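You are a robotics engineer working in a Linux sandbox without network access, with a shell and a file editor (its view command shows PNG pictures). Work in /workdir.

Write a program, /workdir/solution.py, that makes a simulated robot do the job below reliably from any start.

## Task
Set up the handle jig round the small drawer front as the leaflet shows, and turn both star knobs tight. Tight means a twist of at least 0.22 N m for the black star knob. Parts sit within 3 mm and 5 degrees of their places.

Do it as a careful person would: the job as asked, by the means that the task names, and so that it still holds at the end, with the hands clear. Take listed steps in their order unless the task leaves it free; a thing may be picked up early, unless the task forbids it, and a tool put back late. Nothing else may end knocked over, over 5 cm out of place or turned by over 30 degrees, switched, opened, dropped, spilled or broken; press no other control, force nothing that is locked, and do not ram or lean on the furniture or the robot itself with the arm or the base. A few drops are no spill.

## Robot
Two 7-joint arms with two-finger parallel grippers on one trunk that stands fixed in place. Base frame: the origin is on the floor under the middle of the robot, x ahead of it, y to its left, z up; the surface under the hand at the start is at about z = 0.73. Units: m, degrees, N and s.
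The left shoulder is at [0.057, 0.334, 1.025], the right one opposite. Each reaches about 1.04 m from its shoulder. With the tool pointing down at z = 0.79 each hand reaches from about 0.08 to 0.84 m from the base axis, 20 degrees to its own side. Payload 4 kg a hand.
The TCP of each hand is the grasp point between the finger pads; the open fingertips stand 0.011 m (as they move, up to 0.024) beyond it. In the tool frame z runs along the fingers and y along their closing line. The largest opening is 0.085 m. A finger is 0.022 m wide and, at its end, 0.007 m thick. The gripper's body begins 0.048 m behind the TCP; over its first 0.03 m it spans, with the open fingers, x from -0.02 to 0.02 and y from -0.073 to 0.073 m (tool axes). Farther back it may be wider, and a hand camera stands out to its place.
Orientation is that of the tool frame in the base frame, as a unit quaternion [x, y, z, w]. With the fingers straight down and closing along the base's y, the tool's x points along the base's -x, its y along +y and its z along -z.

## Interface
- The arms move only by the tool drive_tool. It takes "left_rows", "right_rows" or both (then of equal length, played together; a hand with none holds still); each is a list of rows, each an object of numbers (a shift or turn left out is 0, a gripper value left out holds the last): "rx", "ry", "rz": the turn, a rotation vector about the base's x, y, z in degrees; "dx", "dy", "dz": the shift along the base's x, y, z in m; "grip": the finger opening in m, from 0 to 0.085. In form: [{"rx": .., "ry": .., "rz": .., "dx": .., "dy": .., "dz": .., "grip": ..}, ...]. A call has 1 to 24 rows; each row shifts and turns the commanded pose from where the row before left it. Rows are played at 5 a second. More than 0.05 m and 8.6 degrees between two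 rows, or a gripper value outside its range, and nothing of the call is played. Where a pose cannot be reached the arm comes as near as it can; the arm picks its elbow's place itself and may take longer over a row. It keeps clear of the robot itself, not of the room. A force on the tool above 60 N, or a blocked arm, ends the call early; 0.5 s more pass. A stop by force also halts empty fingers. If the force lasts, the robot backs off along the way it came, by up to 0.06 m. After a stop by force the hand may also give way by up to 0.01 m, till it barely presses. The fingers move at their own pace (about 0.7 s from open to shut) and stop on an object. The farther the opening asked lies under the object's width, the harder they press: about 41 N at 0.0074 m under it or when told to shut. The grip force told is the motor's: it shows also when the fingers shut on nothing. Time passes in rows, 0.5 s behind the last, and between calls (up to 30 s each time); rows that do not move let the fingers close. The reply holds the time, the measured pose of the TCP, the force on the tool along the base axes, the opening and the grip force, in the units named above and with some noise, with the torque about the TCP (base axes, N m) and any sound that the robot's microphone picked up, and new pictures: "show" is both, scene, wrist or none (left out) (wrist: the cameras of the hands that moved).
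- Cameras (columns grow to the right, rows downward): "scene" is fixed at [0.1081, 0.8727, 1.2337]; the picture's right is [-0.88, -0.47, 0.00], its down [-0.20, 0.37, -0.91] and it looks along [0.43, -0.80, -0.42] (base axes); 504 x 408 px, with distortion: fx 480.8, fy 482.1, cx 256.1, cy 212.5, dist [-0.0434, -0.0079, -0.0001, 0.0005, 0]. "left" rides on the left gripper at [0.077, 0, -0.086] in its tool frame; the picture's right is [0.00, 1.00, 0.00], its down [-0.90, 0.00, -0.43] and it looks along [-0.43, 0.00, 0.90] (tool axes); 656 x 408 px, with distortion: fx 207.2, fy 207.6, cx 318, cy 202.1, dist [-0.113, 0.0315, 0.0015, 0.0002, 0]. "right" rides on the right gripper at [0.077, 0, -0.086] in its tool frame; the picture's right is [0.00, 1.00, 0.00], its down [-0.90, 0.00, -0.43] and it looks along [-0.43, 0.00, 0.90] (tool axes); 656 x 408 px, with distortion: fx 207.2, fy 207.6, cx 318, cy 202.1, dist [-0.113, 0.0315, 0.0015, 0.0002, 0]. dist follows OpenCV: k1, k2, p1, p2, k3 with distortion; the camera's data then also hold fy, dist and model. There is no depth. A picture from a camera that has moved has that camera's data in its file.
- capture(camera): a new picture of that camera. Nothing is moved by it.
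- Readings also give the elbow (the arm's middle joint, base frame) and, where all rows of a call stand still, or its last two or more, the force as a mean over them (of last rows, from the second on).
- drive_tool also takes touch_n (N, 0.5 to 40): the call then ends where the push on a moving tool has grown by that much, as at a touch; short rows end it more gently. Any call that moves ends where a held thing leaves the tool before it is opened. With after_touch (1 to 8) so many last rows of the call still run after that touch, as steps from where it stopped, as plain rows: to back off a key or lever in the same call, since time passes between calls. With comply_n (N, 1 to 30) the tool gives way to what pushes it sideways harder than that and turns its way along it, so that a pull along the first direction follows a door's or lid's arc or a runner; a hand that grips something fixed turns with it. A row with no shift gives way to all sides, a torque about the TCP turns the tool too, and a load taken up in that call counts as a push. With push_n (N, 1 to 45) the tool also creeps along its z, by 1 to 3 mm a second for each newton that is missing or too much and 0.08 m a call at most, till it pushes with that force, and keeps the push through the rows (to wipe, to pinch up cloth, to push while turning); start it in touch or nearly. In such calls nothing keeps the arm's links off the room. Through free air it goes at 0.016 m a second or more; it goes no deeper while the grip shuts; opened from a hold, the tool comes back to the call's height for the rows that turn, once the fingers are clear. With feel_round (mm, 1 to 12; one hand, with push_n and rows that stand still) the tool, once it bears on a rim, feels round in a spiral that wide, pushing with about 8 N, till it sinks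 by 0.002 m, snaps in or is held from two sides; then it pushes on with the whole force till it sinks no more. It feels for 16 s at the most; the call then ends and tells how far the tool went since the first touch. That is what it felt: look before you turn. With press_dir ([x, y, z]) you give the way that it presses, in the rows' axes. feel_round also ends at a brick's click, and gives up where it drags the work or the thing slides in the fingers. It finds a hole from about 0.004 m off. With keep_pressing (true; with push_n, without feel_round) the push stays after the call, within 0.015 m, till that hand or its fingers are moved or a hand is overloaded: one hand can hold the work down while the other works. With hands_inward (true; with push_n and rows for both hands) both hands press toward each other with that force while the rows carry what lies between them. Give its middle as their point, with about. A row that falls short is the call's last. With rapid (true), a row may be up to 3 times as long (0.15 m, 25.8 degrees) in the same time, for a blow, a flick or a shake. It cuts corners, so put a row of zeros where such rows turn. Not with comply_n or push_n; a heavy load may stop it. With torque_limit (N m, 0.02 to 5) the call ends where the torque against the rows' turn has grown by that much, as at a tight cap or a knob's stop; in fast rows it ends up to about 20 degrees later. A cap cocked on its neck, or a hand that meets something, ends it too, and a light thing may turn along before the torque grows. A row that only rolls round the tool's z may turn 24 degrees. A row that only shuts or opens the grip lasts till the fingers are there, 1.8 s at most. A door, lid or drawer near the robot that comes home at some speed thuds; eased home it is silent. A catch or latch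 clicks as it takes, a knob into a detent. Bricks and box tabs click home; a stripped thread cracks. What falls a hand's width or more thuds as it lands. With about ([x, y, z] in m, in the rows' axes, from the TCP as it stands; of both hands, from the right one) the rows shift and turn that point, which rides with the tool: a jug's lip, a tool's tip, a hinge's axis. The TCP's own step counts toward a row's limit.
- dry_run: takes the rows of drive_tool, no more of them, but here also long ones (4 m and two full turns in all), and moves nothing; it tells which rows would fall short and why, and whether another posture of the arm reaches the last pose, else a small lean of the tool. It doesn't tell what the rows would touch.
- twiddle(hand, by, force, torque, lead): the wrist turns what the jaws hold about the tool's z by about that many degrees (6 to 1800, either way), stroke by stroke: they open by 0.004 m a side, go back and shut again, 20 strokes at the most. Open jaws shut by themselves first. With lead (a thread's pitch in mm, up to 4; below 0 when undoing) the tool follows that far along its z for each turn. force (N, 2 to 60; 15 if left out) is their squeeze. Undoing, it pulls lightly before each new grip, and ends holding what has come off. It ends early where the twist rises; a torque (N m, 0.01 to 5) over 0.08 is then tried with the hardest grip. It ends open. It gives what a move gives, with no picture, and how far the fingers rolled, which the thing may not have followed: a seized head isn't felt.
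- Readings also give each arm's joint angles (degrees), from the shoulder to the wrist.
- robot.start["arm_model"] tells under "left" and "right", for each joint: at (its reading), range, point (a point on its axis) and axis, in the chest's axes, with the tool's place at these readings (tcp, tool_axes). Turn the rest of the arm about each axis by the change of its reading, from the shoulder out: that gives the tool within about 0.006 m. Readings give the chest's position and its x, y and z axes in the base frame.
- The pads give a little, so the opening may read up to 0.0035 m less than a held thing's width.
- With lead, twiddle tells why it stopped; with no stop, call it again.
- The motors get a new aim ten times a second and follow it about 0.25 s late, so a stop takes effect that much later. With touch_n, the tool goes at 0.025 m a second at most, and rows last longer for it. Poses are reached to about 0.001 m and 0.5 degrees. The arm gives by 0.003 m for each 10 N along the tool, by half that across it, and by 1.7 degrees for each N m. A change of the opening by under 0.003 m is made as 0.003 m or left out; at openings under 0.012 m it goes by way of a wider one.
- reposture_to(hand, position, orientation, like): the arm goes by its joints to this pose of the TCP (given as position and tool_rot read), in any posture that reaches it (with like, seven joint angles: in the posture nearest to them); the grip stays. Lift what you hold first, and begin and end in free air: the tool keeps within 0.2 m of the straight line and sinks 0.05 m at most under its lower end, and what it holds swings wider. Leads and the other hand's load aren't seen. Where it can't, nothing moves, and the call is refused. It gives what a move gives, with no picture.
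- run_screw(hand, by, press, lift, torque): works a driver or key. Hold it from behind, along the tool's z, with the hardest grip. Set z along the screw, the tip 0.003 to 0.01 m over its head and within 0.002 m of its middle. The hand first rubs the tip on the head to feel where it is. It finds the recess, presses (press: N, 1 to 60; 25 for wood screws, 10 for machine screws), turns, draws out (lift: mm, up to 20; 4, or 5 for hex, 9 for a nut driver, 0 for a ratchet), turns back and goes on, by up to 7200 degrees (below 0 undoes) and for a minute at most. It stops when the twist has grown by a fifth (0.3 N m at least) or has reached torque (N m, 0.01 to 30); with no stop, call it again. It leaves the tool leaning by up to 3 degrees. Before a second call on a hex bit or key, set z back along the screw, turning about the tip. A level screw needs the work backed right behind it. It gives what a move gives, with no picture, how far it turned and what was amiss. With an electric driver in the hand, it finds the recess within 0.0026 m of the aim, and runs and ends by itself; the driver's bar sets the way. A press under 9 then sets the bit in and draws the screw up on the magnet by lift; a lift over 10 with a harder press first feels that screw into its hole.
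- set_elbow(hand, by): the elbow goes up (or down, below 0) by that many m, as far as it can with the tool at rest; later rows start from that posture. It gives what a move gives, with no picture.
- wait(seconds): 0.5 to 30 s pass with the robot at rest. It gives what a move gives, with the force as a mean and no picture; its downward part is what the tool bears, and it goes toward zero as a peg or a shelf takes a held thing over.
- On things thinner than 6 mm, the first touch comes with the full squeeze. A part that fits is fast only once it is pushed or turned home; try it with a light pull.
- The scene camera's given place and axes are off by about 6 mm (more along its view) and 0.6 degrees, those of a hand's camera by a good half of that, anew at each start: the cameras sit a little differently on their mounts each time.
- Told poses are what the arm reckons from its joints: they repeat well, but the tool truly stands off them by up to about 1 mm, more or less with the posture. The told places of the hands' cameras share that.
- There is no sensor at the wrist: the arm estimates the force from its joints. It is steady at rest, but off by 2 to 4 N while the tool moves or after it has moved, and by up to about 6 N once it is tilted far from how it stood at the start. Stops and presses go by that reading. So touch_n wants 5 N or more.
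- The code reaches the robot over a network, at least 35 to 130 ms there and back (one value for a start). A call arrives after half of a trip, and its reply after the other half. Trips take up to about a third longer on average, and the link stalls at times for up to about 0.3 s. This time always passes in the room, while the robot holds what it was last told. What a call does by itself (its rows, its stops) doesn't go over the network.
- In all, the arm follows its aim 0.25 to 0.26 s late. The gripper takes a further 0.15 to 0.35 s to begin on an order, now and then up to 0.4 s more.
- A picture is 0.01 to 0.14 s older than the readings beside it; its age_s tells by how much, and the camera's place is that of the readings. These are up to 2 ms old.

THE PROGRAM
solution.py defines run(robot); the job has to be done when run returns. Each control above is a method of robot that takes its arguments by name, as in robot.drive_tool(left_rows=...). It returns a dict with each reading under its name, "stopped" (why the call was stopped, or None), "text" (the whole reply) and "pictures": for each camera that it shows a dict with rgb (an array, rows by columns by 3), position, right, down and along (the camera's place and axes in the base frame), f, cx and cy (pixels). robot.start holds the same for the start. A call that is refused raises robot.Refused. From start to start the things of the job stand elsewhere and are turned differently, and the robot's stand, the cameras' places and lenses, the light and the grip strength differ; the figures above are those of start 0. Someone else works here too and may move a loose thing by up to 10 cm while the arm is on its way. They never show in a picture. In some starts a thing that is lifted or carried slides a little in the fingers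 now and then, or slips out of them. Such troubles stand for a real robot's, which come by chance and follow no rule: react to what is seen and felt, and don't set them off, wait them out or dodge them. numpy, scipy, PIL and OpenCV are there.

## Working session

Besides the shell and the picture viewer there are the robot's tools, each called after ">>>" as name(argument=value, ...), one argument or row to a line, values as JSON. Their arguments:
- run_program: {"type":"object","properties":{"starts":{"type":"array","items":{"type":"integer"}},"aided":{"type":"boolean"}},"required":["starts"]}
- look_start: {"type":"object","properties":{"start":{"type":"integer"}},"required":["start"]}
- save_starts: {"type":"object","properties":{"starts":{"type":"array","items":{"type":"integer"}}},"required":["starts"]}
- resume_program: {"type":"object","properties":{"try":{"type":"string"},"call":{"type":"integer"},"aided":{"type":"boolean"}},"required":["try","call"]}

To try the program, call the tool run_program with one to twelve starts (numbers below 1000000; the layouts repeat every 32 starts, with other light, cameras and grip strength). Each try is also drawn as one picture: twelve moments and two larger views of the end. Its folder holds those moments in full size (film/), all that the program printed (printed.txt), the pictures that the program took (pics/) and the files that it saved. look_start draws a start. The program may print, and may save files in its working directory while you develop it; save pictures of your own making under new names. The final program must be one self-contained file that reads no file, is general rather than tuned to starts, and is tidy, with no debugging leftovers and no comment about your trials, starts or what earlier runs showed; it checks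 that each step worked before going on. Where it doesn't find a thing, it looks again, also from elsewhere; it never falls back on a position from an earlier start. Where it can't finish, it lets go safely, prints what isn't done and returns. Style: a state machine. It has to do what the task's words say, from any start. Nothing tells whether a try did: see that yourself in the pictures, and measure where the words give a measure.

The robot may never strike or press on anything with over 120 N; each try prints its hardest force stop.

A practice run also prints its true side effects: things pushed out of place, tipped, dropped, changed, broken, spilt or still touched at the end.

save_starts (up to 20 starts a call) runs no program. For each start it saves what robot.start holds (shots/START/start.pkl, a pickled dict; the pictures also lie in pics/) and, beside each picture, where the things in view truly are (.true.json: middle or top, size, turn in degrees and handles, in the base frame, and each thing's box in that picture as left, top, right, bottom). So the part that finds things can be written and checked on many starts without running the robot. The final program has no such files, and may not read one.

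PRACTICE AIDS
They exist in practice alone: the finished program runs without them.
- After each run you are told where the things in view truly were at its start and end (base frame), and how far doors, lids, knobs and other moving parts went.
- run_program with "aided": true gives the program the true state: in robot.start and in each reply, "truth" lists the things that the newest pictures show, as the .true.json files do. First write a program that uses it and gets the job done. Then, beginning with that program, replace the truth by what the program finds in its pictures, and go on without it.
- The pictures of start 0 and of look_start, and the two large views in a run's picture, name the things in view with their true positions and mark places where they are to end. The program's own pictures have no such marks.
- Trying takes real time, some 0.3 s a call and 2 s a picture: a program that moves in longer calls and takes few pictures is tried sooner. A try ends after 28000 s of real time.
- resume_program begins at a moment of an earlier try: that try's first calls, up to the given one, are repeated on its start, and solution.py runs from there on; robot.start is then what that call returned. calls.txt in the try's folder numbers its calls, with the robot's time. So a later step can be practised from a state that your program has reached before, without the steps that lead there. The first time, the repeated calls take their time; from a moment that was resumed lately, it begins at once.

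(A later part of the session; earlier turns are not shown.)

```bash
cd /workdir && cat src/70_job.py
```

```text
# ---------------------------------------------------------------------------------------------- the job

TOUCH = 7.0
MOST_SETBACKS = 30
JUST_TAKEN, CARRIED, HANDED_OVER = (2, 0.8), (0.6, 2.5), (3, 2)


def survey_poses(hand, round_number):
    """Places from which a hand looks over its half of the table, a little different each time."""
    across, along, turn = [(0, 0, 0), (-0.04, 0.06, 25), (0.01, -0.06, -20)][round_number % 3]
    places = [(0.38, 0.36, 1.02, 90, 0), (0.50, 0.12, 1.10, 110, 0), (0.58, 0.33, 1.10, 180, 0), (0.40, 0.40, 0.92, 90, 0),
              (0.40, 0.25, 0.92, 90, 0), (0.40, 0.10, 0.92, 90, 0), (0.66, 0.10, 0.92, 90, 0), (0.67, 0.25, 0.92, 90, 0),
              (0.72, 0.40, 0.92, 70, 0), (0.75, 0.39, 0.92, 180, 25), (0.68, 0.34, 0.92, 180, 0), (0.50, 0.25, 0.92, 180, 0),
              (0.33, 0.25, 0.92, 180, 0)]
    poses = [tool_pose([x + across, min(y + along, 0.40) * hand.side, z], (yaw + turn) * hand.side, pitch)
             for x, y, z, yaw, pitch in places]
    return [T for T in poses if hand.ease(T) > 0.1]


def circling_poses(hand, base):
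    """Places from which a hand looks at the base from all round."""
    poses = []
    for yaw, pitch in ((290, 0), (240, 25), (200, 0), (150, 10), (100, 0), (80, 25), (80, -22), (40, 0)):
        T = tool_pose([0, 0, 0], yaw * hand.side, pitch)
        target = apply(base.T, [-0.02, 0.05 * hand.side, 0.012])
        place = target - T[:3, :3] @ [0.044, 0, 0.132]
        place[2] = max(place[2], 0.87)
        homeward = unit((hand.shoulder - target) * [1, 1, 0])
        poses += islice((pose(place + back * homeward, T[:3, :3]) for back in np.arange(0, 0.12, 0.01)
                         if hand.ease(pose(place + back * homeward, T[:3, :3])) > 0.3), 1)
    return poses


class Job:
    """The state machine: each state does one thing, checks it, and returns the next state.

    plan is the carry under way; held is the pose of its part in the tool frame while the fingers have it,
    and slack how far that may be off.
    """

    def __init__(self, robot):
        self.robot, self.hands = robot, [Hand(robot, 'left'), Hand(robot, 'right')]
        self.bench = self.plan = self.held = self.slack = None
        self.surveys = self.setbacks = 0
        self.tight = []

    def run(self):
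        state = self.wake
        while state:
            state = self.step(state)

    def step(self, state):
        try:
            return state()
        except self.robot.Refused as refusal:
            if state == self.finish:
                return self.report
            return self.setback(f'A move was refused: {refusal}', self.survey if self.held is None else self.recover, 3)

    def setback(self, reason, state, weight=1):
        """Notes that something did not work, and goes on with that state unless too much has gone wrong."""
        print(reason)
        self.setbacks += weight
        return state if self.setbacks <= MOST_SETBACKS else self.finish

    @property
    def hand(self):
        return self.plan.hold.hand

    @property
    def kind(self):
        return self.plan.hold.body.kind

    def other(self, hand):
        return self.hands[hand is self.hands[0]]

    # ------------------------------------------------------------------ getting about

    def travel(self, hand, end, grip=None):
        """Takes a hand, with what it holds, to a pose by a clear way. False if it did not get there."""
        if grip and grip < hand.gap - 0.002:
            hand.set_fingers(grip)
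        points = hand_points(round(hand.gap, 3))
        loaded = self.held is not None and hand is self.hand
        if loaded:
            points = np.vstack([points, apply(self.held, self.kind.points)])
        stops = plan_route(hand, end, self.bench.relief(), points)
        if stops is None or not hand.move(*stops, step=0.03 if loaded else 0.04):
            return False
        if grip and grip > hand.gap + 0.002:
            hand.set_fingers(grip)
        return True

    def park(self, hand):
        if np.linalg.norm((hand.tool - hand.home)[:3, 3]) > 0.03 and not (self.bench and self.travel(hand, hand.home, OPEN)):
            hand.rise(max(0.93 - hand.tool[2, 3], 0))
            hand.move(hand.home, grip=OPEN)
        if abs(hand.reading('joint angles')[2]) > 20 and hand.tool[2, 3] > 0.92:
            hand.reposture(hand.home)

    def look_from(self, hand, poses):
        for each in self.hands:
            self.park(each)
        views = [hand.look() for T in poses if hand.move(T)]
        hand.move(hand.home)
        return views

    # ------------------------------------------------------------------ looking over the table

    def wake(self):
        for hand in self.hands:
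            hand.reposture(hand.home)
        return self.survey

    def survey(self):
        views = [view for hand in self.hands for view in self.look_from(hand, survey_poses(hand, self.surveys))]
        self.surveys += 1
        if self.bench is None:
            for hand in self.hands:
                hand.table_colour = np.nanmedian([table_colour(view.rgb) for view in views if view.hand is hand], axis=0)
            base = find_base(views)
            if base is None:
                return self.setback('The base is not to be seen.', self.survey, 8)
            self.bench = Bench(base)
        for hand in self.hands:
            views += self.look_from(hand, circling_poses(hand, self.bench.base))
            if not hand.calibrated:
                seen = calibrate(hand, self.bench.base.T, [view for view in views if view.hand is hand])
                if self.other(hand).calibrated:
                    hand.offset = self.bench.base.position - seen[:3, 3]
                    hand.aim = hand.tool
                self.bench.base.T = shifted(seen, hand.offset)
        self.bench.refit(self.bench.base, best_views(views, self.bench.base.position, 12))
        self.bench.loose = []
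        for slot in self.bench.open_slots():
            self.bench.confirm(slot, best_views(views, apply(self.bench.base.T, slot.local[:3, 3]), 6), 0.5)
        self.bench.survey(views)
        return self.choose

    # ------------------------------------------------------------------ fetching a part

    def plans_for(self, body, hand, purpose):
        """Ways to bring a part into the jig directly or through the other hand, or to shift it to where there is room."""
        kind, relief = body.kind, self.bench.relief(without=body)
        if purpose == 'fit' and body.upright:
            yield plan_carry(holds_on(hand, body, main_grip(kind), relief), slot_goals(self.bench, kind), relief)
        for grip in {main_grip(kind), spare_grip(kind)} if purpose == 'turn' and not body.upright else ():
            yield plan_handover(holds_on(hand, body, grip, relief), self.other(hand), slot_goals(self.bench, kind), relief)
        if purpose == 'shift':
            yield plan_carry(holds_on(hand, body, main_grip(kind), relief), table_goals(body, self.bench.relief()), relief)

    def best_plan(self, parts, hands, purposes=('fit', 'turn', 'shift')):
        for purpose in purposes:
            plans = [plan for body in parts for hand in hands for plan in self.plans_for(body, hand, purpose) if plan]
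            if plans:
                return min(plans, key=cost_of)
        return None

    def choose(self):
        slots = self.bench.open_slots()
        if not slots:
            return self.tighten
        parts = (list(filter(self.bench.on_jig, self.bench.loose))
                 or [body for body in self.bench.loose if any(slot.kind is body.kind for slot in slots)])
        if not parts:
            return self.setback(f'No {slots[0].kind.name} is to be seen.', self.survey, 5)
        in_the_way = [body for body in self.bench.loose if body not in parts
                      and any(np.linalg.norm(body.position - part.position) < body.kind.radius + 0.05 for part in parts)]
        self.plan = self.best_plan(parts, self.hands) or self.best_plan(in_the_way, self.hands, ['shift'])
        if self.plan is None:
            return self.setback(f'No hand can take the {parts[0].kind.name}.', self.survey, 5)
        return self.approach

    def balk(self, reason):
        """Gives up a try at taking a part, so that the next try goes about it in another way."""
        self.hand.balked.append(self.plan.hold.pick)
        return self.setback(reason, self.survey)

    def approach(self):
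        """Goes above the part, looks at it and its neighbours, and plans anew from what is seen there."""
        hand, body = self.hand, self.plan.hold.body
        self.park(self.other(hand))
        for _ in range(3):
            above = backed(self.plan.hold.pick, LOOK_HEIGHT)
            if not self.travel(hand, above, self.plan.hold.opening):
                return self.balk(f'The way to the {body.kind.name} is not clear.')
            if not self.bench.refresh(hand.look(), body):
                return self.setback(f'Things round the {body.kind.name} are not where they were.', self.survey)
            self.plan = self.best_plan([body], [hand])
            if self.plan is None:
                return self.setback(f'The {body.kind.name} cannot be taken as planned.', self.choose)
            pick = self.plan.hold.pick
            if np.linalg.norm((pick - above)[:2, 3]) < 0.02 and turn_between(pick, above) < 35:
                break
        return self.grasp

    def close_on(self, hold):
        """Shuts a hand's fingers. False if they do not then stand as far apart as the part is wide."""
        hold.hand.set_fingers(0)
        return -0.004 < hold.hand.gap - hold.width < 0.003

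    def grasp(self):
        hold, hand, name = self.plan.hold, self.hand, self.kind.name
        above = backed(hold.pick, LOOK_HEIGHT)
        if not self.travel(hand, above, hold.opening):
            return self.balk(f'The way to the {name} is not clear.')
        hand.move(hold.pick, step=0.004, touch_n=TOUCH)
        if hand.tool[2, 3] - hold.pick[2, 3] > 0.0025:
            hand.move(above)
            return self.balk(f'The fingers met something above the {name}.')
        if apply(hold.body.T, self.kind.corners)[:, 2].max() < TABLE_Z + 0.007:
            # So flat a part is only caught by fingertips that stand on the table.
            hand.set_fingers(hold.width + 0.007)
            hand.rise(-0.006, step=0.0007, touch_n=TOUCH)
        if not self.close_on(hold):
            hand.set_fingers(hold.opening)
            hand.move(above)
            return self.balk(f'The fingers did not close on the {name}.')
        self.bench.take(hold.body)
        self.held, self.slack = inverse(hold.grasp), JUST_TAKEN
        self.held[::2, 3] = (inverse(hand.tool) @ hold.pick @ self.held)[::2, 3]
        if not hand.rise(0.03, step=0.005, touch_n=20) or not self.see_held(hand.look()):
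            return self.recover
        return self.carry

    def holding(self):
        return self.hand.gap > self.plan.hold.width - 0.007

    def see_held(self, view):
        """Measures how the part sits in the fingers. False if it is not seen there."""
        T, score = fit_held(self.kind, view.tool @ self.held, view, self.slack)
        if score < 0.3 or not self.holding():
            return False
        self.held, self.slack = inverse(view.tool) @ T, CARRIED
        return True

    def recover(self):
        """After a slip, or with a part that sits badly in the fingers: frees the hand and looks over the table."""
        self.hand.call('wait', seconds=1.5)
        self.free_hand()
        return self.setback(f'The {self.kind.name} was not held as it should be.', self.survey)

    def free_hand(self):
        """Puts whatever the fingers still hold down on a free part of the table."""
        hand, hold = self.hand, self.plan.hold
        if self.holding():
            tool = pose(hand.tool[:3, 3], min(hold.pick, self.plan.goal @ hold.grasp, key=lean_of)[:3, :3])
            part = tool @ self.held
            for spot in self.bench.relief().free_spots(self.kind.radius, 5):
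                if self.travel(hand, shifted(tool, np.r_[spot - part[:2, 3], TABLE_Z + 0.03 - self.kind.bottom(part)])):
                    break
            hand.rise(TABLE_Z - hand.tool[2, 3], step=0.004, touch_n=TOUCH)
        hand.set_fingers(hold.width + 0.012)
        self.held = None
        hand.rise(LOOK_HEIGHT)

    # ------------------------------------------------------------------ putting it in its place

    def seat(self):
        """The tool's pose that puts the held part at its goal."""
        return self.plan.goal @ inverse(self.held)

    def carry(self):
        height = 0 if self.plan.then else 0.01 + (self.plan.slot.travel if self.plan.slot else 0)
        if not self.travel(self.hand, shifted(self.seat(), height * UP)):
            self.hand.balked.append(self.seat())
            return self.recover
        return self.hand_over if self.plan.then else self.align if self.plan.slot else self.set_down

    def hand_over(self):
        """The other hand takes the part by its top."""
        giver, given, hold = self.hand, self.plan.hold, self.plan.then.hold
        taker = hold.hand
        if not self.holding():
            return self.recover
        pick = giver.tool @ self.held @ inverse(self.plan.goal) @ hold.pick
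        if self.travel(taker, pick @ STAND_OFF, hold.opening):
            if taker.move(pick, step=0.004, touch_n=TOUCH) and self.holding() and self.close_on(hold):
                giver.set_fingers(given.width + 0.012)
                giver.move(giver.aim @ STAND_OFF, step=0.015)
                self.plan, self.held, self.slack = self.plan.then, inverse(hold.grasp), HANDED_OVER
                self.park(giver)
                return self.carry
            taker.set_fingers(hold.opening)
            taker.move(pick @ STAND_OFF)
        self.park(taker)
        return self.recover

    def set_down(self):
        """Stands the part on the table, to be taken again in another way."""
        hand, kind = self.hand, self.kind
        if not self.see_held(hand.look()):
            return self.recover
        hand.move(shifted(self.seat(), -0.004 * UP), step=0.0015, touch_n=TOUCH)
        if not self.holding():
            return self.recover
        body = identify(kind, self.plan.goal, self.let_go(), self.bench.bodies())
        if body.score < 0.4:
            return self.setback(f'The {kind.name} did not stay where it was set down.', self.survey)
        self.bench.loose.append(body)
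        return self.setback(f'The {kind.name} has been moved to where there is more room.', self.choose)

    def let_go(self):
        """Opens the fingers, lifts the hand, and returns pictures of the place."""
        self.hand.set_fingers(self.plan.hold.width + 0.007)
        self.held = None
        return self.look_back(self.hand)

    def look_back(self, hand):
        """Lifts a hand from its work and takes two pictures of it, from different places."""
        hand.rise(LOOK_HEIGHT)
        views = [hand.look()]
        aside = hand.tool[:3, 1] * [1, 1, 0]
        ways = [shifted(hand.tool, way * aside + 0.025 * UP) for way in (-0.05, 0.05)]
        if self.travel(hand, max(ways, key=hand.ease)):
            views.append(hand.look())
        return views

    def align(self):
        """Measures the part and its place in one picture, and brings the one above the other."""
        hand, slot = self.hand, self.plan.slot
        for _ in range(3):
            view = hand.look()
            if not self.see_held(view):
                return self.recover
            place = self.bench.locate(slot, view, Body(slot.kind, view.tool @ self.held))
            self.plan.goal = min(slot.kind.twins(place, like=self.plan.goal), key=lambda T: turn_between(T, self.plan.goal))
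            hover = shifted(self.seat(), (slot.travel + 0.008) * UP)
            if np.linalg.norm((hover - view.tool)[:2, 3]) < 0.003 and turn_between(hover, view.tool) < 2:
                break
            hand.move(hover)
        return self.insert

    def insert(self):
        hand, slot, seat = self.hand, self.plan.slot, self.seat()

        def left_to_go():
            return hand.tool[2, 3] - seat[2, 3]

        hand.move(shifted(seat, (slot.travel + 0.006) * UP), step=0.005)
        hand.move(shifted(seat, -0.004 * UP), step=0.002, touch_n=TOUCH)
        slack = self.plan.drop + 0.004
        if left_to_go() > slack and self.holding():
            hand.drive([hand.aim] * 2, push_n=12, feel_round=5, press_dir=[0, 0, -1])
        if not self.holding():
            return self.recover
        if left_to_go() < slack and (slot.kind is not KNOB or self.thread_takes()):
            return self.release
        hand.rise(slot.travel + 0.01 - left_to_go(), step=0.01)
        self.plan.misses += 1
        return self.setback(f'The {slot.kind.name} did not go in.', self.align if self.plan.misses < 3 else self.recover)

    def thread_takes(self):
        """Gives a knob a first turn, bearing lightly on it, and tries with a light pull whether its thread has taken."""
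        hand = self.hand
        knob = pose(shifted(hand.tool @ self.held, -0.0025 * UP)[:3, 3], self.plan.goal[:3, :3])
        hand.move(*(knob @ turn @ inverse(self.held) for turn in FIRST_TURN))
        start = hand.tool
        hand.rise(0.011, step=0.001, touch_n=16)
        caught = hand.tool[2, 3] - start[2, 3] < 0.003
        if caught:
            hand.move(start)
        return caught

    def release(self):
        slot, knob = self.plan.slot, self.hand.tool @ self.held
        views = self.let_go()
        self.bench.refit(self.bench.base, views)
        if slot.kind is KNOB:
            slot.seen = pose(slot.local[:3, 3], self.bench.base.T[:3, :3].T @ knob[:3, :3])
        elif not self.bench.confirm(slot, views, 0.3):
            return self.setback(f'The {slot.kind.name} is not seen to sit in its place.', self.survey)
        return self.choose

    # ------------------------------------------------------------------ the knobs, and the end

    def tighten(self):
        """Turns the next knob down till the twist is reached, and looks whether it has come down on its washer."""
        slack = [slot for slot in self.bench.slots if slot.kind is KNOB and slot not in self.tight]
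        if not slack:
            return self.finish
        slot = slack[0]
        grip = apply(self.bench.base.T, slot.seen[:3, 3]) + (KNOB.size[2] / 2 - KNOB.depth + tip_reach(KNOB.width)) * UP
        hand = max(self.hands, key=lambda hand: hand.ease(tool_pose(grip, 180)))
        self.park(self.other(hand))
        if not self.travel(hand, tool_pose(grip + LOOK_HEIGHT * UP, 180), KNOB.width + 0.016):
            return self.setback('The way to a knob is not clear.', self.tighten, 3)
        self.bench.refit(self.bench.base, [hand.look()])
        grip[:2] = apply(self.bench.base.T, slot.local[:3, 3])[:2]
        hand.move(tool_pose(grip + 0.03 * UP, 180))
        hand.move(tool_pose(grip, 180), step=0.004, touch_n=TOUCH)
        twisted = any(hand.screw() for _ in range(6))
        hand.set_fingers(KNOB.width + 0.016)
        seen, score = self.bench.measure(slot.kind, shifted(slot.local, -KNOB_RUN / 2 * UP), self.look_back(hand))
        if not twisted or (score > 0.3 and seen[2, 3] > slot.local[2, 3] - KNOB_RUN + 0.003):
            return self.setback('A knob did not come down tight.', self.tighten, 8)
        self.tight.append(slot)
        return self.tighten

    def finish(self):
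        if self.held is not None:
            self.free_hand()
        for hand in self.hands:
            self.park(hand)
        return self.report

    def report(self):
        slots = self.bench.slots if self.bench else leaflet()
        undone = [f'the {slot.kind.name} of step {slot.step} is not in place' for slot in slots if slot.seen is None]
        undone += ['a star knob is not tight' for slot in slots if slot.kind is KNOB and slot not in self.tight]
        print('Not done: ' + '; '.join(undone) + '.' if undone else 'The jig is set up and both knobs are tight.')


def run(robot):
    Job(robot).run()
```

```bash
cd /workdir && cat src/10_geometry.py src/15_kit.py src/20_view.py
```

```text
from dataclasses import dataclass
from functools import cache, cached_property
from itertools import chain, islice, product

import cv2
import numpy as np
from scipy.spatial.transform import Rotation

MM = 0.001
UP = np.array([0.0, 0.0, 1.0])
FINGERS_DOWN = np.diag([-1.0, 1.0, -1.0])


# ---------------------------------------------------------------------------------------------- geometry

def unit(v):
    return v / (np.linalg.norm(v, axis=-1, keepdims=True) + 1e-12)


def pose(position=(0, 0, 0), rotation=np.eye(3)):
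    T = np.eye(4)
    T[:3, :3], T[:3, 3] = rotation, position
    return T


def euler(yaw=0.0, pitch=0.0, roll=0.0):
    return Rotation.from_euler('ZYX', [yaw, pitch, roll], degrees=True).as_matrix()


def spin(rotation_vector):
    return cv2.Rodrigues(np.asarray(rotation_vector, float))[0]


def shifted(T, shift):
    return pose(T[:3, 3] + shift, T[:3, :3])


def apply(T, points):
    return np.asarray(points) @ T[:3, :3].T + T[:3, 3]


def carried(poses, points):
    """The points as each of many poses carries them: [pose, point, axis]."""
    return np.einsum('nij,pj->npi', poses[:, :3, :3], points, optimize=True) + poses[:, None, :3, 3]


def inverse(T):
    return pose(-T[:3, :3].T @ T[:3, 3], T[:3, :3].T)


def between(T, other, share):
    turn = Rotation.from_matrix(other[:3, :3] @ T[:3, :3].T).as_rotvec()
    return pose(T[:3, 3] + share * (other - T)[:3, 3], spin(share * turn) @ T[:3, :3])


def angle_between(a, b):
    return np.degrees(np.arccos(np.clip(np.sum(unit(a) * unit(b), axis=-1), -1, 1)))


def turn_between(T, other):
    return np.degrees(Rotation.from_matrix(T[:3, :3].T @ other[:3, :3]).magnitude())


def tool_pose(position, yaw, pitch=0.0, roll=0.0):
    """Fingers down at zero angles; a positive pitch raises the hand's camera."""
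    return pose(position, euler(yaw, pitch, roll) @ FINGERS_DOWN)


def tool_angles(T):
    """How a tool is leant from straight down (a rotation vector's x and y) and its yaw before that, in degrees."""
    lean = unit(np.cross(-UP, T[:3, 2])) * angle_between(-UP, T[:3, 2])
    level = spin(np.radians(-lean)) @ T[:3, :3] @ FINGERS_DOWN
    return np.r_[lean[:2], np.degrees(np.arctan2(level[1, 0], level[0, 0]))]


# ---------------------------------------------------------------------------------------------- the kit (sizes in mm)

def circle(radius, x=0.0, y=0.0, lobes=0, swell=0.0, corners=32):
    turn = np.arange(corners) * 2 * np.pi / corners
    return (radius + swell * np.cos(lobes * turn))[:, None] * np.c_[-np.sin(turn), np.cos(turn)] + [x, y]


def rectangle(width, length):
    return np.array([[1, -1], [1, 1], [-1, 1], [-1, -1]]) * [width / 2, length / 2]


class Prism:
    """An outline drawn out along z: its corners, its bounding planes and points along its edges."""

    def __init__(self, outline, bottom, top, bevel=0.0, hole=False):
        outline, bottom, top, bevel = np.asarray(outline) * MM, bottom * MM, top * MM, bevel * MM
        ring = np.c_[outline, np.zeros(len(outline))]
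        self.corners = np.vstack([ring + bottom * UP, ring + top * UP])
        sides = np.roll(ring, -1, axis=0) - ring
        outward = unit(np.cross(sides, UP))
        self.planes = np.vstack([outward, UP, -UP])
        self.offsets = (self.corners @ self.planes.T).max(axis=0)
        outward = -outward if hole else outward
        edges = []
        for index, (corner, side, normal) in enumerate(zip(ring, sides, outward)):
            count = int(np.clip(np.linalg.norm(side) / 0.003, 1, 24))
            for share in (np.arange(count) + 0.5) / count:
                for level, face in ((top, UP), (bottom, -UP)):
                    point = corner + share * side + level * UP - 0.3 * bevel * (face + normal)
                    edges.append(np.r_[point, unit(side), face, normal, hole])
            if not hole:
                for level in np.arange(bottom + 0.002, top - 0.0015, 0.0025):
                    edges.append(np.r_[corner + level * UP, UP, outward[index - 1], normal, hole])
        self.edges = np.array(edges)

    def distance(self, points):
        """Roughly how far points lie outside it; below zero inside."""
        return (points @ self.planes.T - self.offsets).max(axis=1)

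    def crossing(self, eye, points):
        """Where the lines from an eye through points enter it, as shares of the way; inf if they miss it."""
        rate = (points - eye) @ self.planes.T
        share = (self.offsets - 0.0002 - self.planes @ eye) / np.where(np.abs(rate) < 1e-12, 1e-12, rate)
        enter = np.where(rate < 0, share, -np.inf).max(axis=1)
        return np.where(enter < np.where(rate >= 0, share, np.inf).min(axis=1), enter, np.inf)


class Kind:
    """A sort of thing. Its frame lies in its middle, z up as it sits in the jig, y along its length.

    rests: the angles about y at which it can lie still; fold: its symmetry about z (0 if round);
    flips: whether it is the same upside down; depth: how far below its top the fingertips take it;
    drop: from how far above its seat it may be let go; perch: how high above the table its own support holds it.
    """

    def __init__(self, name, material, prisms, holes=(), rests=(0,), fold=0, flips=False, depth=0.0, drop=0.0, perch=0.0):
        self.name, self.material, self.prisms, self.holes = name, material, prisms, holes
        self.rests, self.fold, self.flips = rests, fold, flips
        self.depth, self.drop, self.perch = depth * MM, drop * MM, perch * MM
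        self.corners = np.vstack([prism.corners for prism in prisms])
        self.size = np.ptp(self.corners, axis=0)
        self.radius = np.linalg.norm(self.corners, axis=1).max()
        self.long = self.size[1] > 0.1
        self.across = np.eye(3)[0 if self.long else 1]
        self.width = self.size @ self.across
        self.edges = np.vstack([prism.edges for prism in (*prisms, *holes)])
        self.edge_owner = np.concatenate([np.full(len(prism.edges), n) for n, prism in enumerate((*prisms, *holes))])
        self.points = self.edges[self.edge_owner < len(prisms), :3]

    def bottom(self, T):
        return apply(T, self.corners)[:, 2].min()

    def twins(self, T, like=None):
        """The poses that look the same as this one. Those of a round thing begin with x upward, or as in another pose."""
        if self.fold == 0:
            first = (UP if like is None else like[:3, 0]) @ T[:3, :3]
            T = T @ pose(rotation=euler(np.degrees(np.arctan2(first[1], first[0]))))
        count = self.fold or 24
        return np.array([T @ pose(rotation=euler(360 * n / count, over)) for n in range(count) for over in (0, 180)[:1 + self.flips]])


def bore(radius, half_height, x=0.0, y=0.0):
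    return Prism(circle(radius, x, y, corners=16), -half_height, half_height, hole=True)


def bush(name, material, bore_radius):
    return Kind(name, material, [Prism(circle(10.2), -0.5, 11.5, 0.5), Prism(circle(6.6), -11.5, -0.5, 0.5)],
                [bore(bore_radius, 11.5)], rests=(0, 180, 90), depth=9.5)


DOG_HOLES = [(38.5, -54.5), (38.5, 54.5), (0, -95.5), (0, 95.5)]
FENCE_X, DOWELS, STUDS, BUSH_PITCH = -38.5, (-45, 45), (-125, 125), 32
KNOB_RUN = 6.6 * MM

BASE = Kind('base', 'wood', [Prism(rectangle(144, 300), -12, 12)],
            [bore(8.9, 12, x, y) for x, y in DOG_HOLES] + [bore(5.9, 12, FENCE_X, y) for y in DOWELS]
            + [bore(3.5, 12, x, y) for x in (-56, 56) for y in (-135, 135)], fold=1)
RACK = Kind('rack', 'wood', [Prism(rectangle(110, 260), -12, 12)], fold=2)
STAND = Kind('fence stand', 'wood', [Prism(rectangle(30, 150), -8.5, 8.5)], [bore(5.9, 8.5, 0, y) for y in DOWELS], fold=2)
STUD = Kind('stud', 'silver', [Prism(circle(4), -21.5, 21.5)])
DOG = Kind('brass dog', 'brass', [Prism(circle(10), 1.2, 16.8, 1.2), Prism(circle(7.6), -16.8, 1.2, 1)],
           rests=(0, 180, 83), depth=12.5)
FENCE = Kind('fence', 'beech', [Prism(rectangle(20, 140), -2.5, 15.5)]
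             + [Prism(circle(4.7, 0, y, corners=16), -15.5, -2.5, 1) for y in DOWELS],
             rests=(0, 180, 90), fold=2, depth=13, perch=4)
FRONT = Kind('drawer front', 'beech', [Prism(rectangle(56, 170), -9, 9)], rests=(0, 90), fold=2, flips=True, depth=6, drop=8)
SPACER = Kind('spacer block', 'brown', [Prism(rectangle(32, 32), -9.5, 9.5, 1)], [bore(4.7, 9.5)],
              rests=(0, 90), fold=4, flips=True, depth=14)
BAR = Kind('guide bar', 'red', [Prism(rectangle(40, 290), -6, 6, 1)],
           [bore(4.5, 6, 0, y) for y in STUDS] + [bore(7.4, 6, 0, n * BUSH_PITCH) for n in range(-2, 3)],
           fold=2, depth=10, drop=3, perch=6)
BLACK_BUSH = bush('black bush', 'black', 4)
SILVER_BUSH = bush('silver bush', 'silver', 2.3)
WASHER = Kind('washer', 'silver', [Prism(circle(12), -2, 2, 0.5)], [bore(4.8, 2)], flips=True, depth=5, drop=6, perch=34)
KNOB = Kind('star knob', 'black', [Prism(circle(18.5, lobes=5, swell=1.7, corners=40), -3, 10.5, 1.5), Prism(circle(9.3), -10.5, -3)],
            [bore(4.3, 10.5)], rests=(0, 180, 90, 35), fold=5, depth=13)


class Body:
    """A thing in the room, and how well the pictures bore it out."""

    def __init__(self, kind, T, score=0.0):
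        self.kind, self.T, self.score = kind, T, score

    @property
    def position(self):
        return self.T[:3, 3]

    @property
    def upright(self):
        return self.T[2, 2] > 0.8 or (self.kind.flips and self.T[2, 2] < -0.8)

    def distance(self, points):
        """Roughly how far points lie outside its solid; below zero inside."""
        local = apply(inverse(self.T), points)
        solid = np.min([prism.distance(local) for prism in self.kind.prisms], axis=0)
        return np.max([solid] + [-hole.distance(local * [1, 1, 0]) for hole in self.kind.holes], axis=0)


class Slot:
    """A place in the jig: the leaflet's step, the thing's pose in the base's frame, and how far it slides in.

    aim: how far off its middle the thing is put, within its play, to leave room for the drawer front.
    seen: the pose, also in the base's frame, in which the thing has been seen to sit there.
    """

    def __init__(self, step, kind, place, travel, aim=(0, 0)):
        self.step, self.kind, self.local, self.travel = step, kind, pose(np.array(place) * MM), travel * MM
        self.aim, self.seen = np.r_[aim, 0] * MM, None

    def fits(self, seen):
        """Whether a pose in the base's frame lies within 3 mm and 5 degrees of this place."""
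        turned = angle_between(seen[:3, 2], UP) if self.kind.fold in (0, 5) else turn_between(seen, self.local)
        return np.linalg.norm(seen[:3, 3] - self.local[:3, 3]) < 0.003 and turned < 5


def leaflet():
    return ([Slot(2, DOG, (x, y, 10.8), 18, (0.4, 0) if x else (0, np.sign(y) * 0.4)) for x, y in DOG_HOLES]
            + [Slot(3, FENCE, (FENCE_X, 0, 14.5), 13, (-0.4, 0)), Slot(4, FRONT, (0, 0, 21), 18)]
            + [Slot(5, SPACER, (0, y, 21.5), 43) for y in STUDS] + [Slot(6, BAR, (0, 0, 37), 24)]
            + [Slot(7, SILVER_BUSH if n else BLACK_BUSH, (0, n * BUSH_PITCH, 43.5), 11) for n in (0, -2, 2)]
            + [Slot(8, WASHER, (0, y, 45), 12) for y in STUDS] + [Slot(9, KNOB, (0, y, 64.1), 1.4) for y in STUDS])


# ---------------------------------------------------------------------------------------------- pictures

def tip_reach(gap):
    """How far the fingertips stand beyond the TCP at an opening."""
    return np.interp(gap, [0.02, 0.03, 0.04, 0.056, 0.066, 0.085], [0.0241, 0.0235, 0.0221, 0.0196, 0.0173, 0.0107])


def finger_sections(gap):
    """One finger from its tip back to the palm, as sections: half width, inner y, outer y, z (tool axes)."""
    inner, tip = gap / 2, tip_reach(gap)
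    return np.array([[0.011, inner, inner + 0.008, tip], [0.011, inner, inner + 0.011, tip - 0.006],
                     [0.011, inner, inner + 0.015, tip - 0.036], [0.0195, inner, inner + 0.016, tip - 0.039],
                     [0.0195, inner, inner + 0.032, tip - 0.046], [0.02, 0.0, max(inner + 0.032, 0.062), -0.064],
                     [0.038, 0.0, 0.055 + 0.2 * gap, -0.075]])


def ramp(value, zero, one):
    return np.clip((value - zero) / (one - zero), 0, 1)


def table_colour(rgb):
    """The usual colour of the green table top in a picture."""
    pixels = rgb[:rgb.shape[0] // 2].reshape(-1, 3).astype(float)
    red, green, blue = pixels.T
    greenish = (green > 1.12 * red) & (green > 0.95 * blue) & (green > 30)
    return np.median(pixels[greenish], axis=0) if greenish.sum() > 3000 else np.full(3, np.nan)


def materials(rgb, table):
    """How much each pixel looks like each material (0..255), judged by its colour beside that of the table."""
    tint = np.log((cv2.GaussianBlur(rgb.astype(np.float32), (0, 0), 0.7) + 3) / (table + 3).astype(np.float32))
    light = tint[..., 1]
    red, blue = tint[..., 0] - light, tint[..., 2] - light

    def near(first, last, spread):
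        (r0, b0), (r1, b1) = first, last
        share = np.clip(((red - r0) * (r1 - r0) + (blue - b0) * (b1 - b0)) / ((r1 - r0) ** 2 + (b1 - b0) ** 2), 0, 1)
        return ramp(np.hypot(red - r0 - share * (r1 - r0), blue - b0 - share * (b1 - b0)), 1.5 * spread, 0.5 * spread)

    scores = {
        'table': ramp(red - 0.25 * np.minimum(-blue, 0.2), 0.13, 0.07) * ramp(blue, -0.3, -0.2) * ramp(blue, 0.17, 0.11)
        * ramp(light, -1.5, -1.1),
        'shadow': ramp(light, -0.9, -1.2) * ramp(red, 0.3, 0.2),
        'brass': ramp(-blue - 0.8 * np.maximum(red - 0.45, 0), 0.38, 0.58) * ramp(light, -1.2, -0.8),
        'silver': np.maximum(near((0.17, 0.13), (0.23, 0.19), 0.085) * ramp(light, -0.55, -0.25), ramp(rgb.min(axis=2), 225.0, 240.0)),
        'black': near((0.16, 0.13), (0.25, 0.22), 0.12) * ramp(light, -0.15, -0.45),
        'brown': near((0.38, 0.1), (0.72, -0.25), 0.13) * ramp(light, 0.45, 0.2),
        'wood': near((0.3, 0.0), (0.52, -0.26), 0.12) * ramp(light, -0.3, 0.1),
        'red': ramp(red + 1.5 * np.clip(blue, -0.4, 0.15), 0.6, 0.85)}
    scores['beech'] = scores['wood'] * ramp(red - 0.5 * blue, 0.33, 0.45)
    return {name: (255 * score).astype(np.uint8) for name, score in scores.items()}


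class View:
    """One picture of a hand's camera, with the corrections known for that camera."""

    def __init__(self, picture, hand, tool, gap):
        self.rgb = np.ascontiguousarray(picture['rgb'], np.uint8)
        self.hand, self.told_tool, self.gap = hand, tool, gap
        self.told = pose(picture['position'], np.array([picture['right'], picture['down'], picture['along']]).T)
        self.focal = np.array([picture['f'], picture.get('fy', picture['f'])])
        self.centre = np.array([picture['cx'], picture['cy']])
        self.dist = np.array(picture.get('dist', np.zeros(5)), float)
        self.mask_mount = self.mask = None

    @property
    def tool(self):
        return shifted(self.told_tool, self.hand.offset)

    @property
    def camera(self):
        return shifted(self.told, self.hand.offset) @ self.hand.mount

    @cached_property
    def material(self):
        return materials(self.rgb, self.hand.table_colour)

    @property
    def clear(self):
        """255 where the picture shows the room, 0 where it shows the hand itself or is too near its rim."""
        if self.mask_mount is not self.hand.mount:
            covered = np.zeros(self.rgb.shape[:2], np.uint8)
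            sections = finger_sections(self.gap)
            for side in (-1, 1):
                rims = [[(x, side * y, z) for x in (-half, half) for y in (inner, outer)] for half, inner, outer, z in sections]
                for near, far in zip(rims, rims[1:]):
                    fill_hull(covered, self.project(apply(self.tool, near + far)))
            covered = cv2.dilate(covered, np.ones((3, 3)), iterations=1 if self.hand.calibrated else 14)
            covered[:3], covered[-45:], covered[:, :3], covered[:, -3:] = 1, 1, 1, 1
            self.mask_mount, self.mask = self.hand.mount, np.where(covered, 0, 255).astype(np.uint8)
        return self.mask

    def pixels(self, local):
        """Pixel places of points in the camera's frame; far outside the picture for points it cannot see."""
        depth = np.maximum(local[..., 2], 1e-4)
        x, y = local[..., 0] / depth, local[..., 1] / depth
        k1, k2, p1, p2, k3 = self.dist.tolist()
        r2 = np.minimum(x * x + y * y, 9.0)
        radial = 1 + r2 * (k1 + r2 * (k2 + r2 * k3))
        u = x * radial + 2 * p1 * x * y + p2 * (r2 + 2 * x * x)
        v = y * radial + p1 * (r2 + 2 * y * y) + 2 * p2 * x * y
        return np.stack([u * float(self.focal[0]) + float(self.centre[0]),
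                         v * float(self.focal[1]) + float(self.centre[1])], axis=-1)

    def project(self, points):
        return self.pixels(apply(inverse(self.camera), points))

    def sees(self, points):
        return sample(self.clear, self.project(np.reshape(points, (1, -1, 3))))[0] > 250


def sample(image, pixels):
    """An image's values at a 2-d array of pixel places; zero outside it."""
    return cv2.remap(image, np.clip(pixels, -9, 9999).astype(np.float32), None, cv2.INTER_LINEAR)


def fill_hull(image, points, value=1):
    hull = cv2.convexHull(np.round(np.clip(points, -2000, 3000) * 8).astype(np.int32))
    cv2.fillConvexPoly(image, hull, value, shift=3)
```

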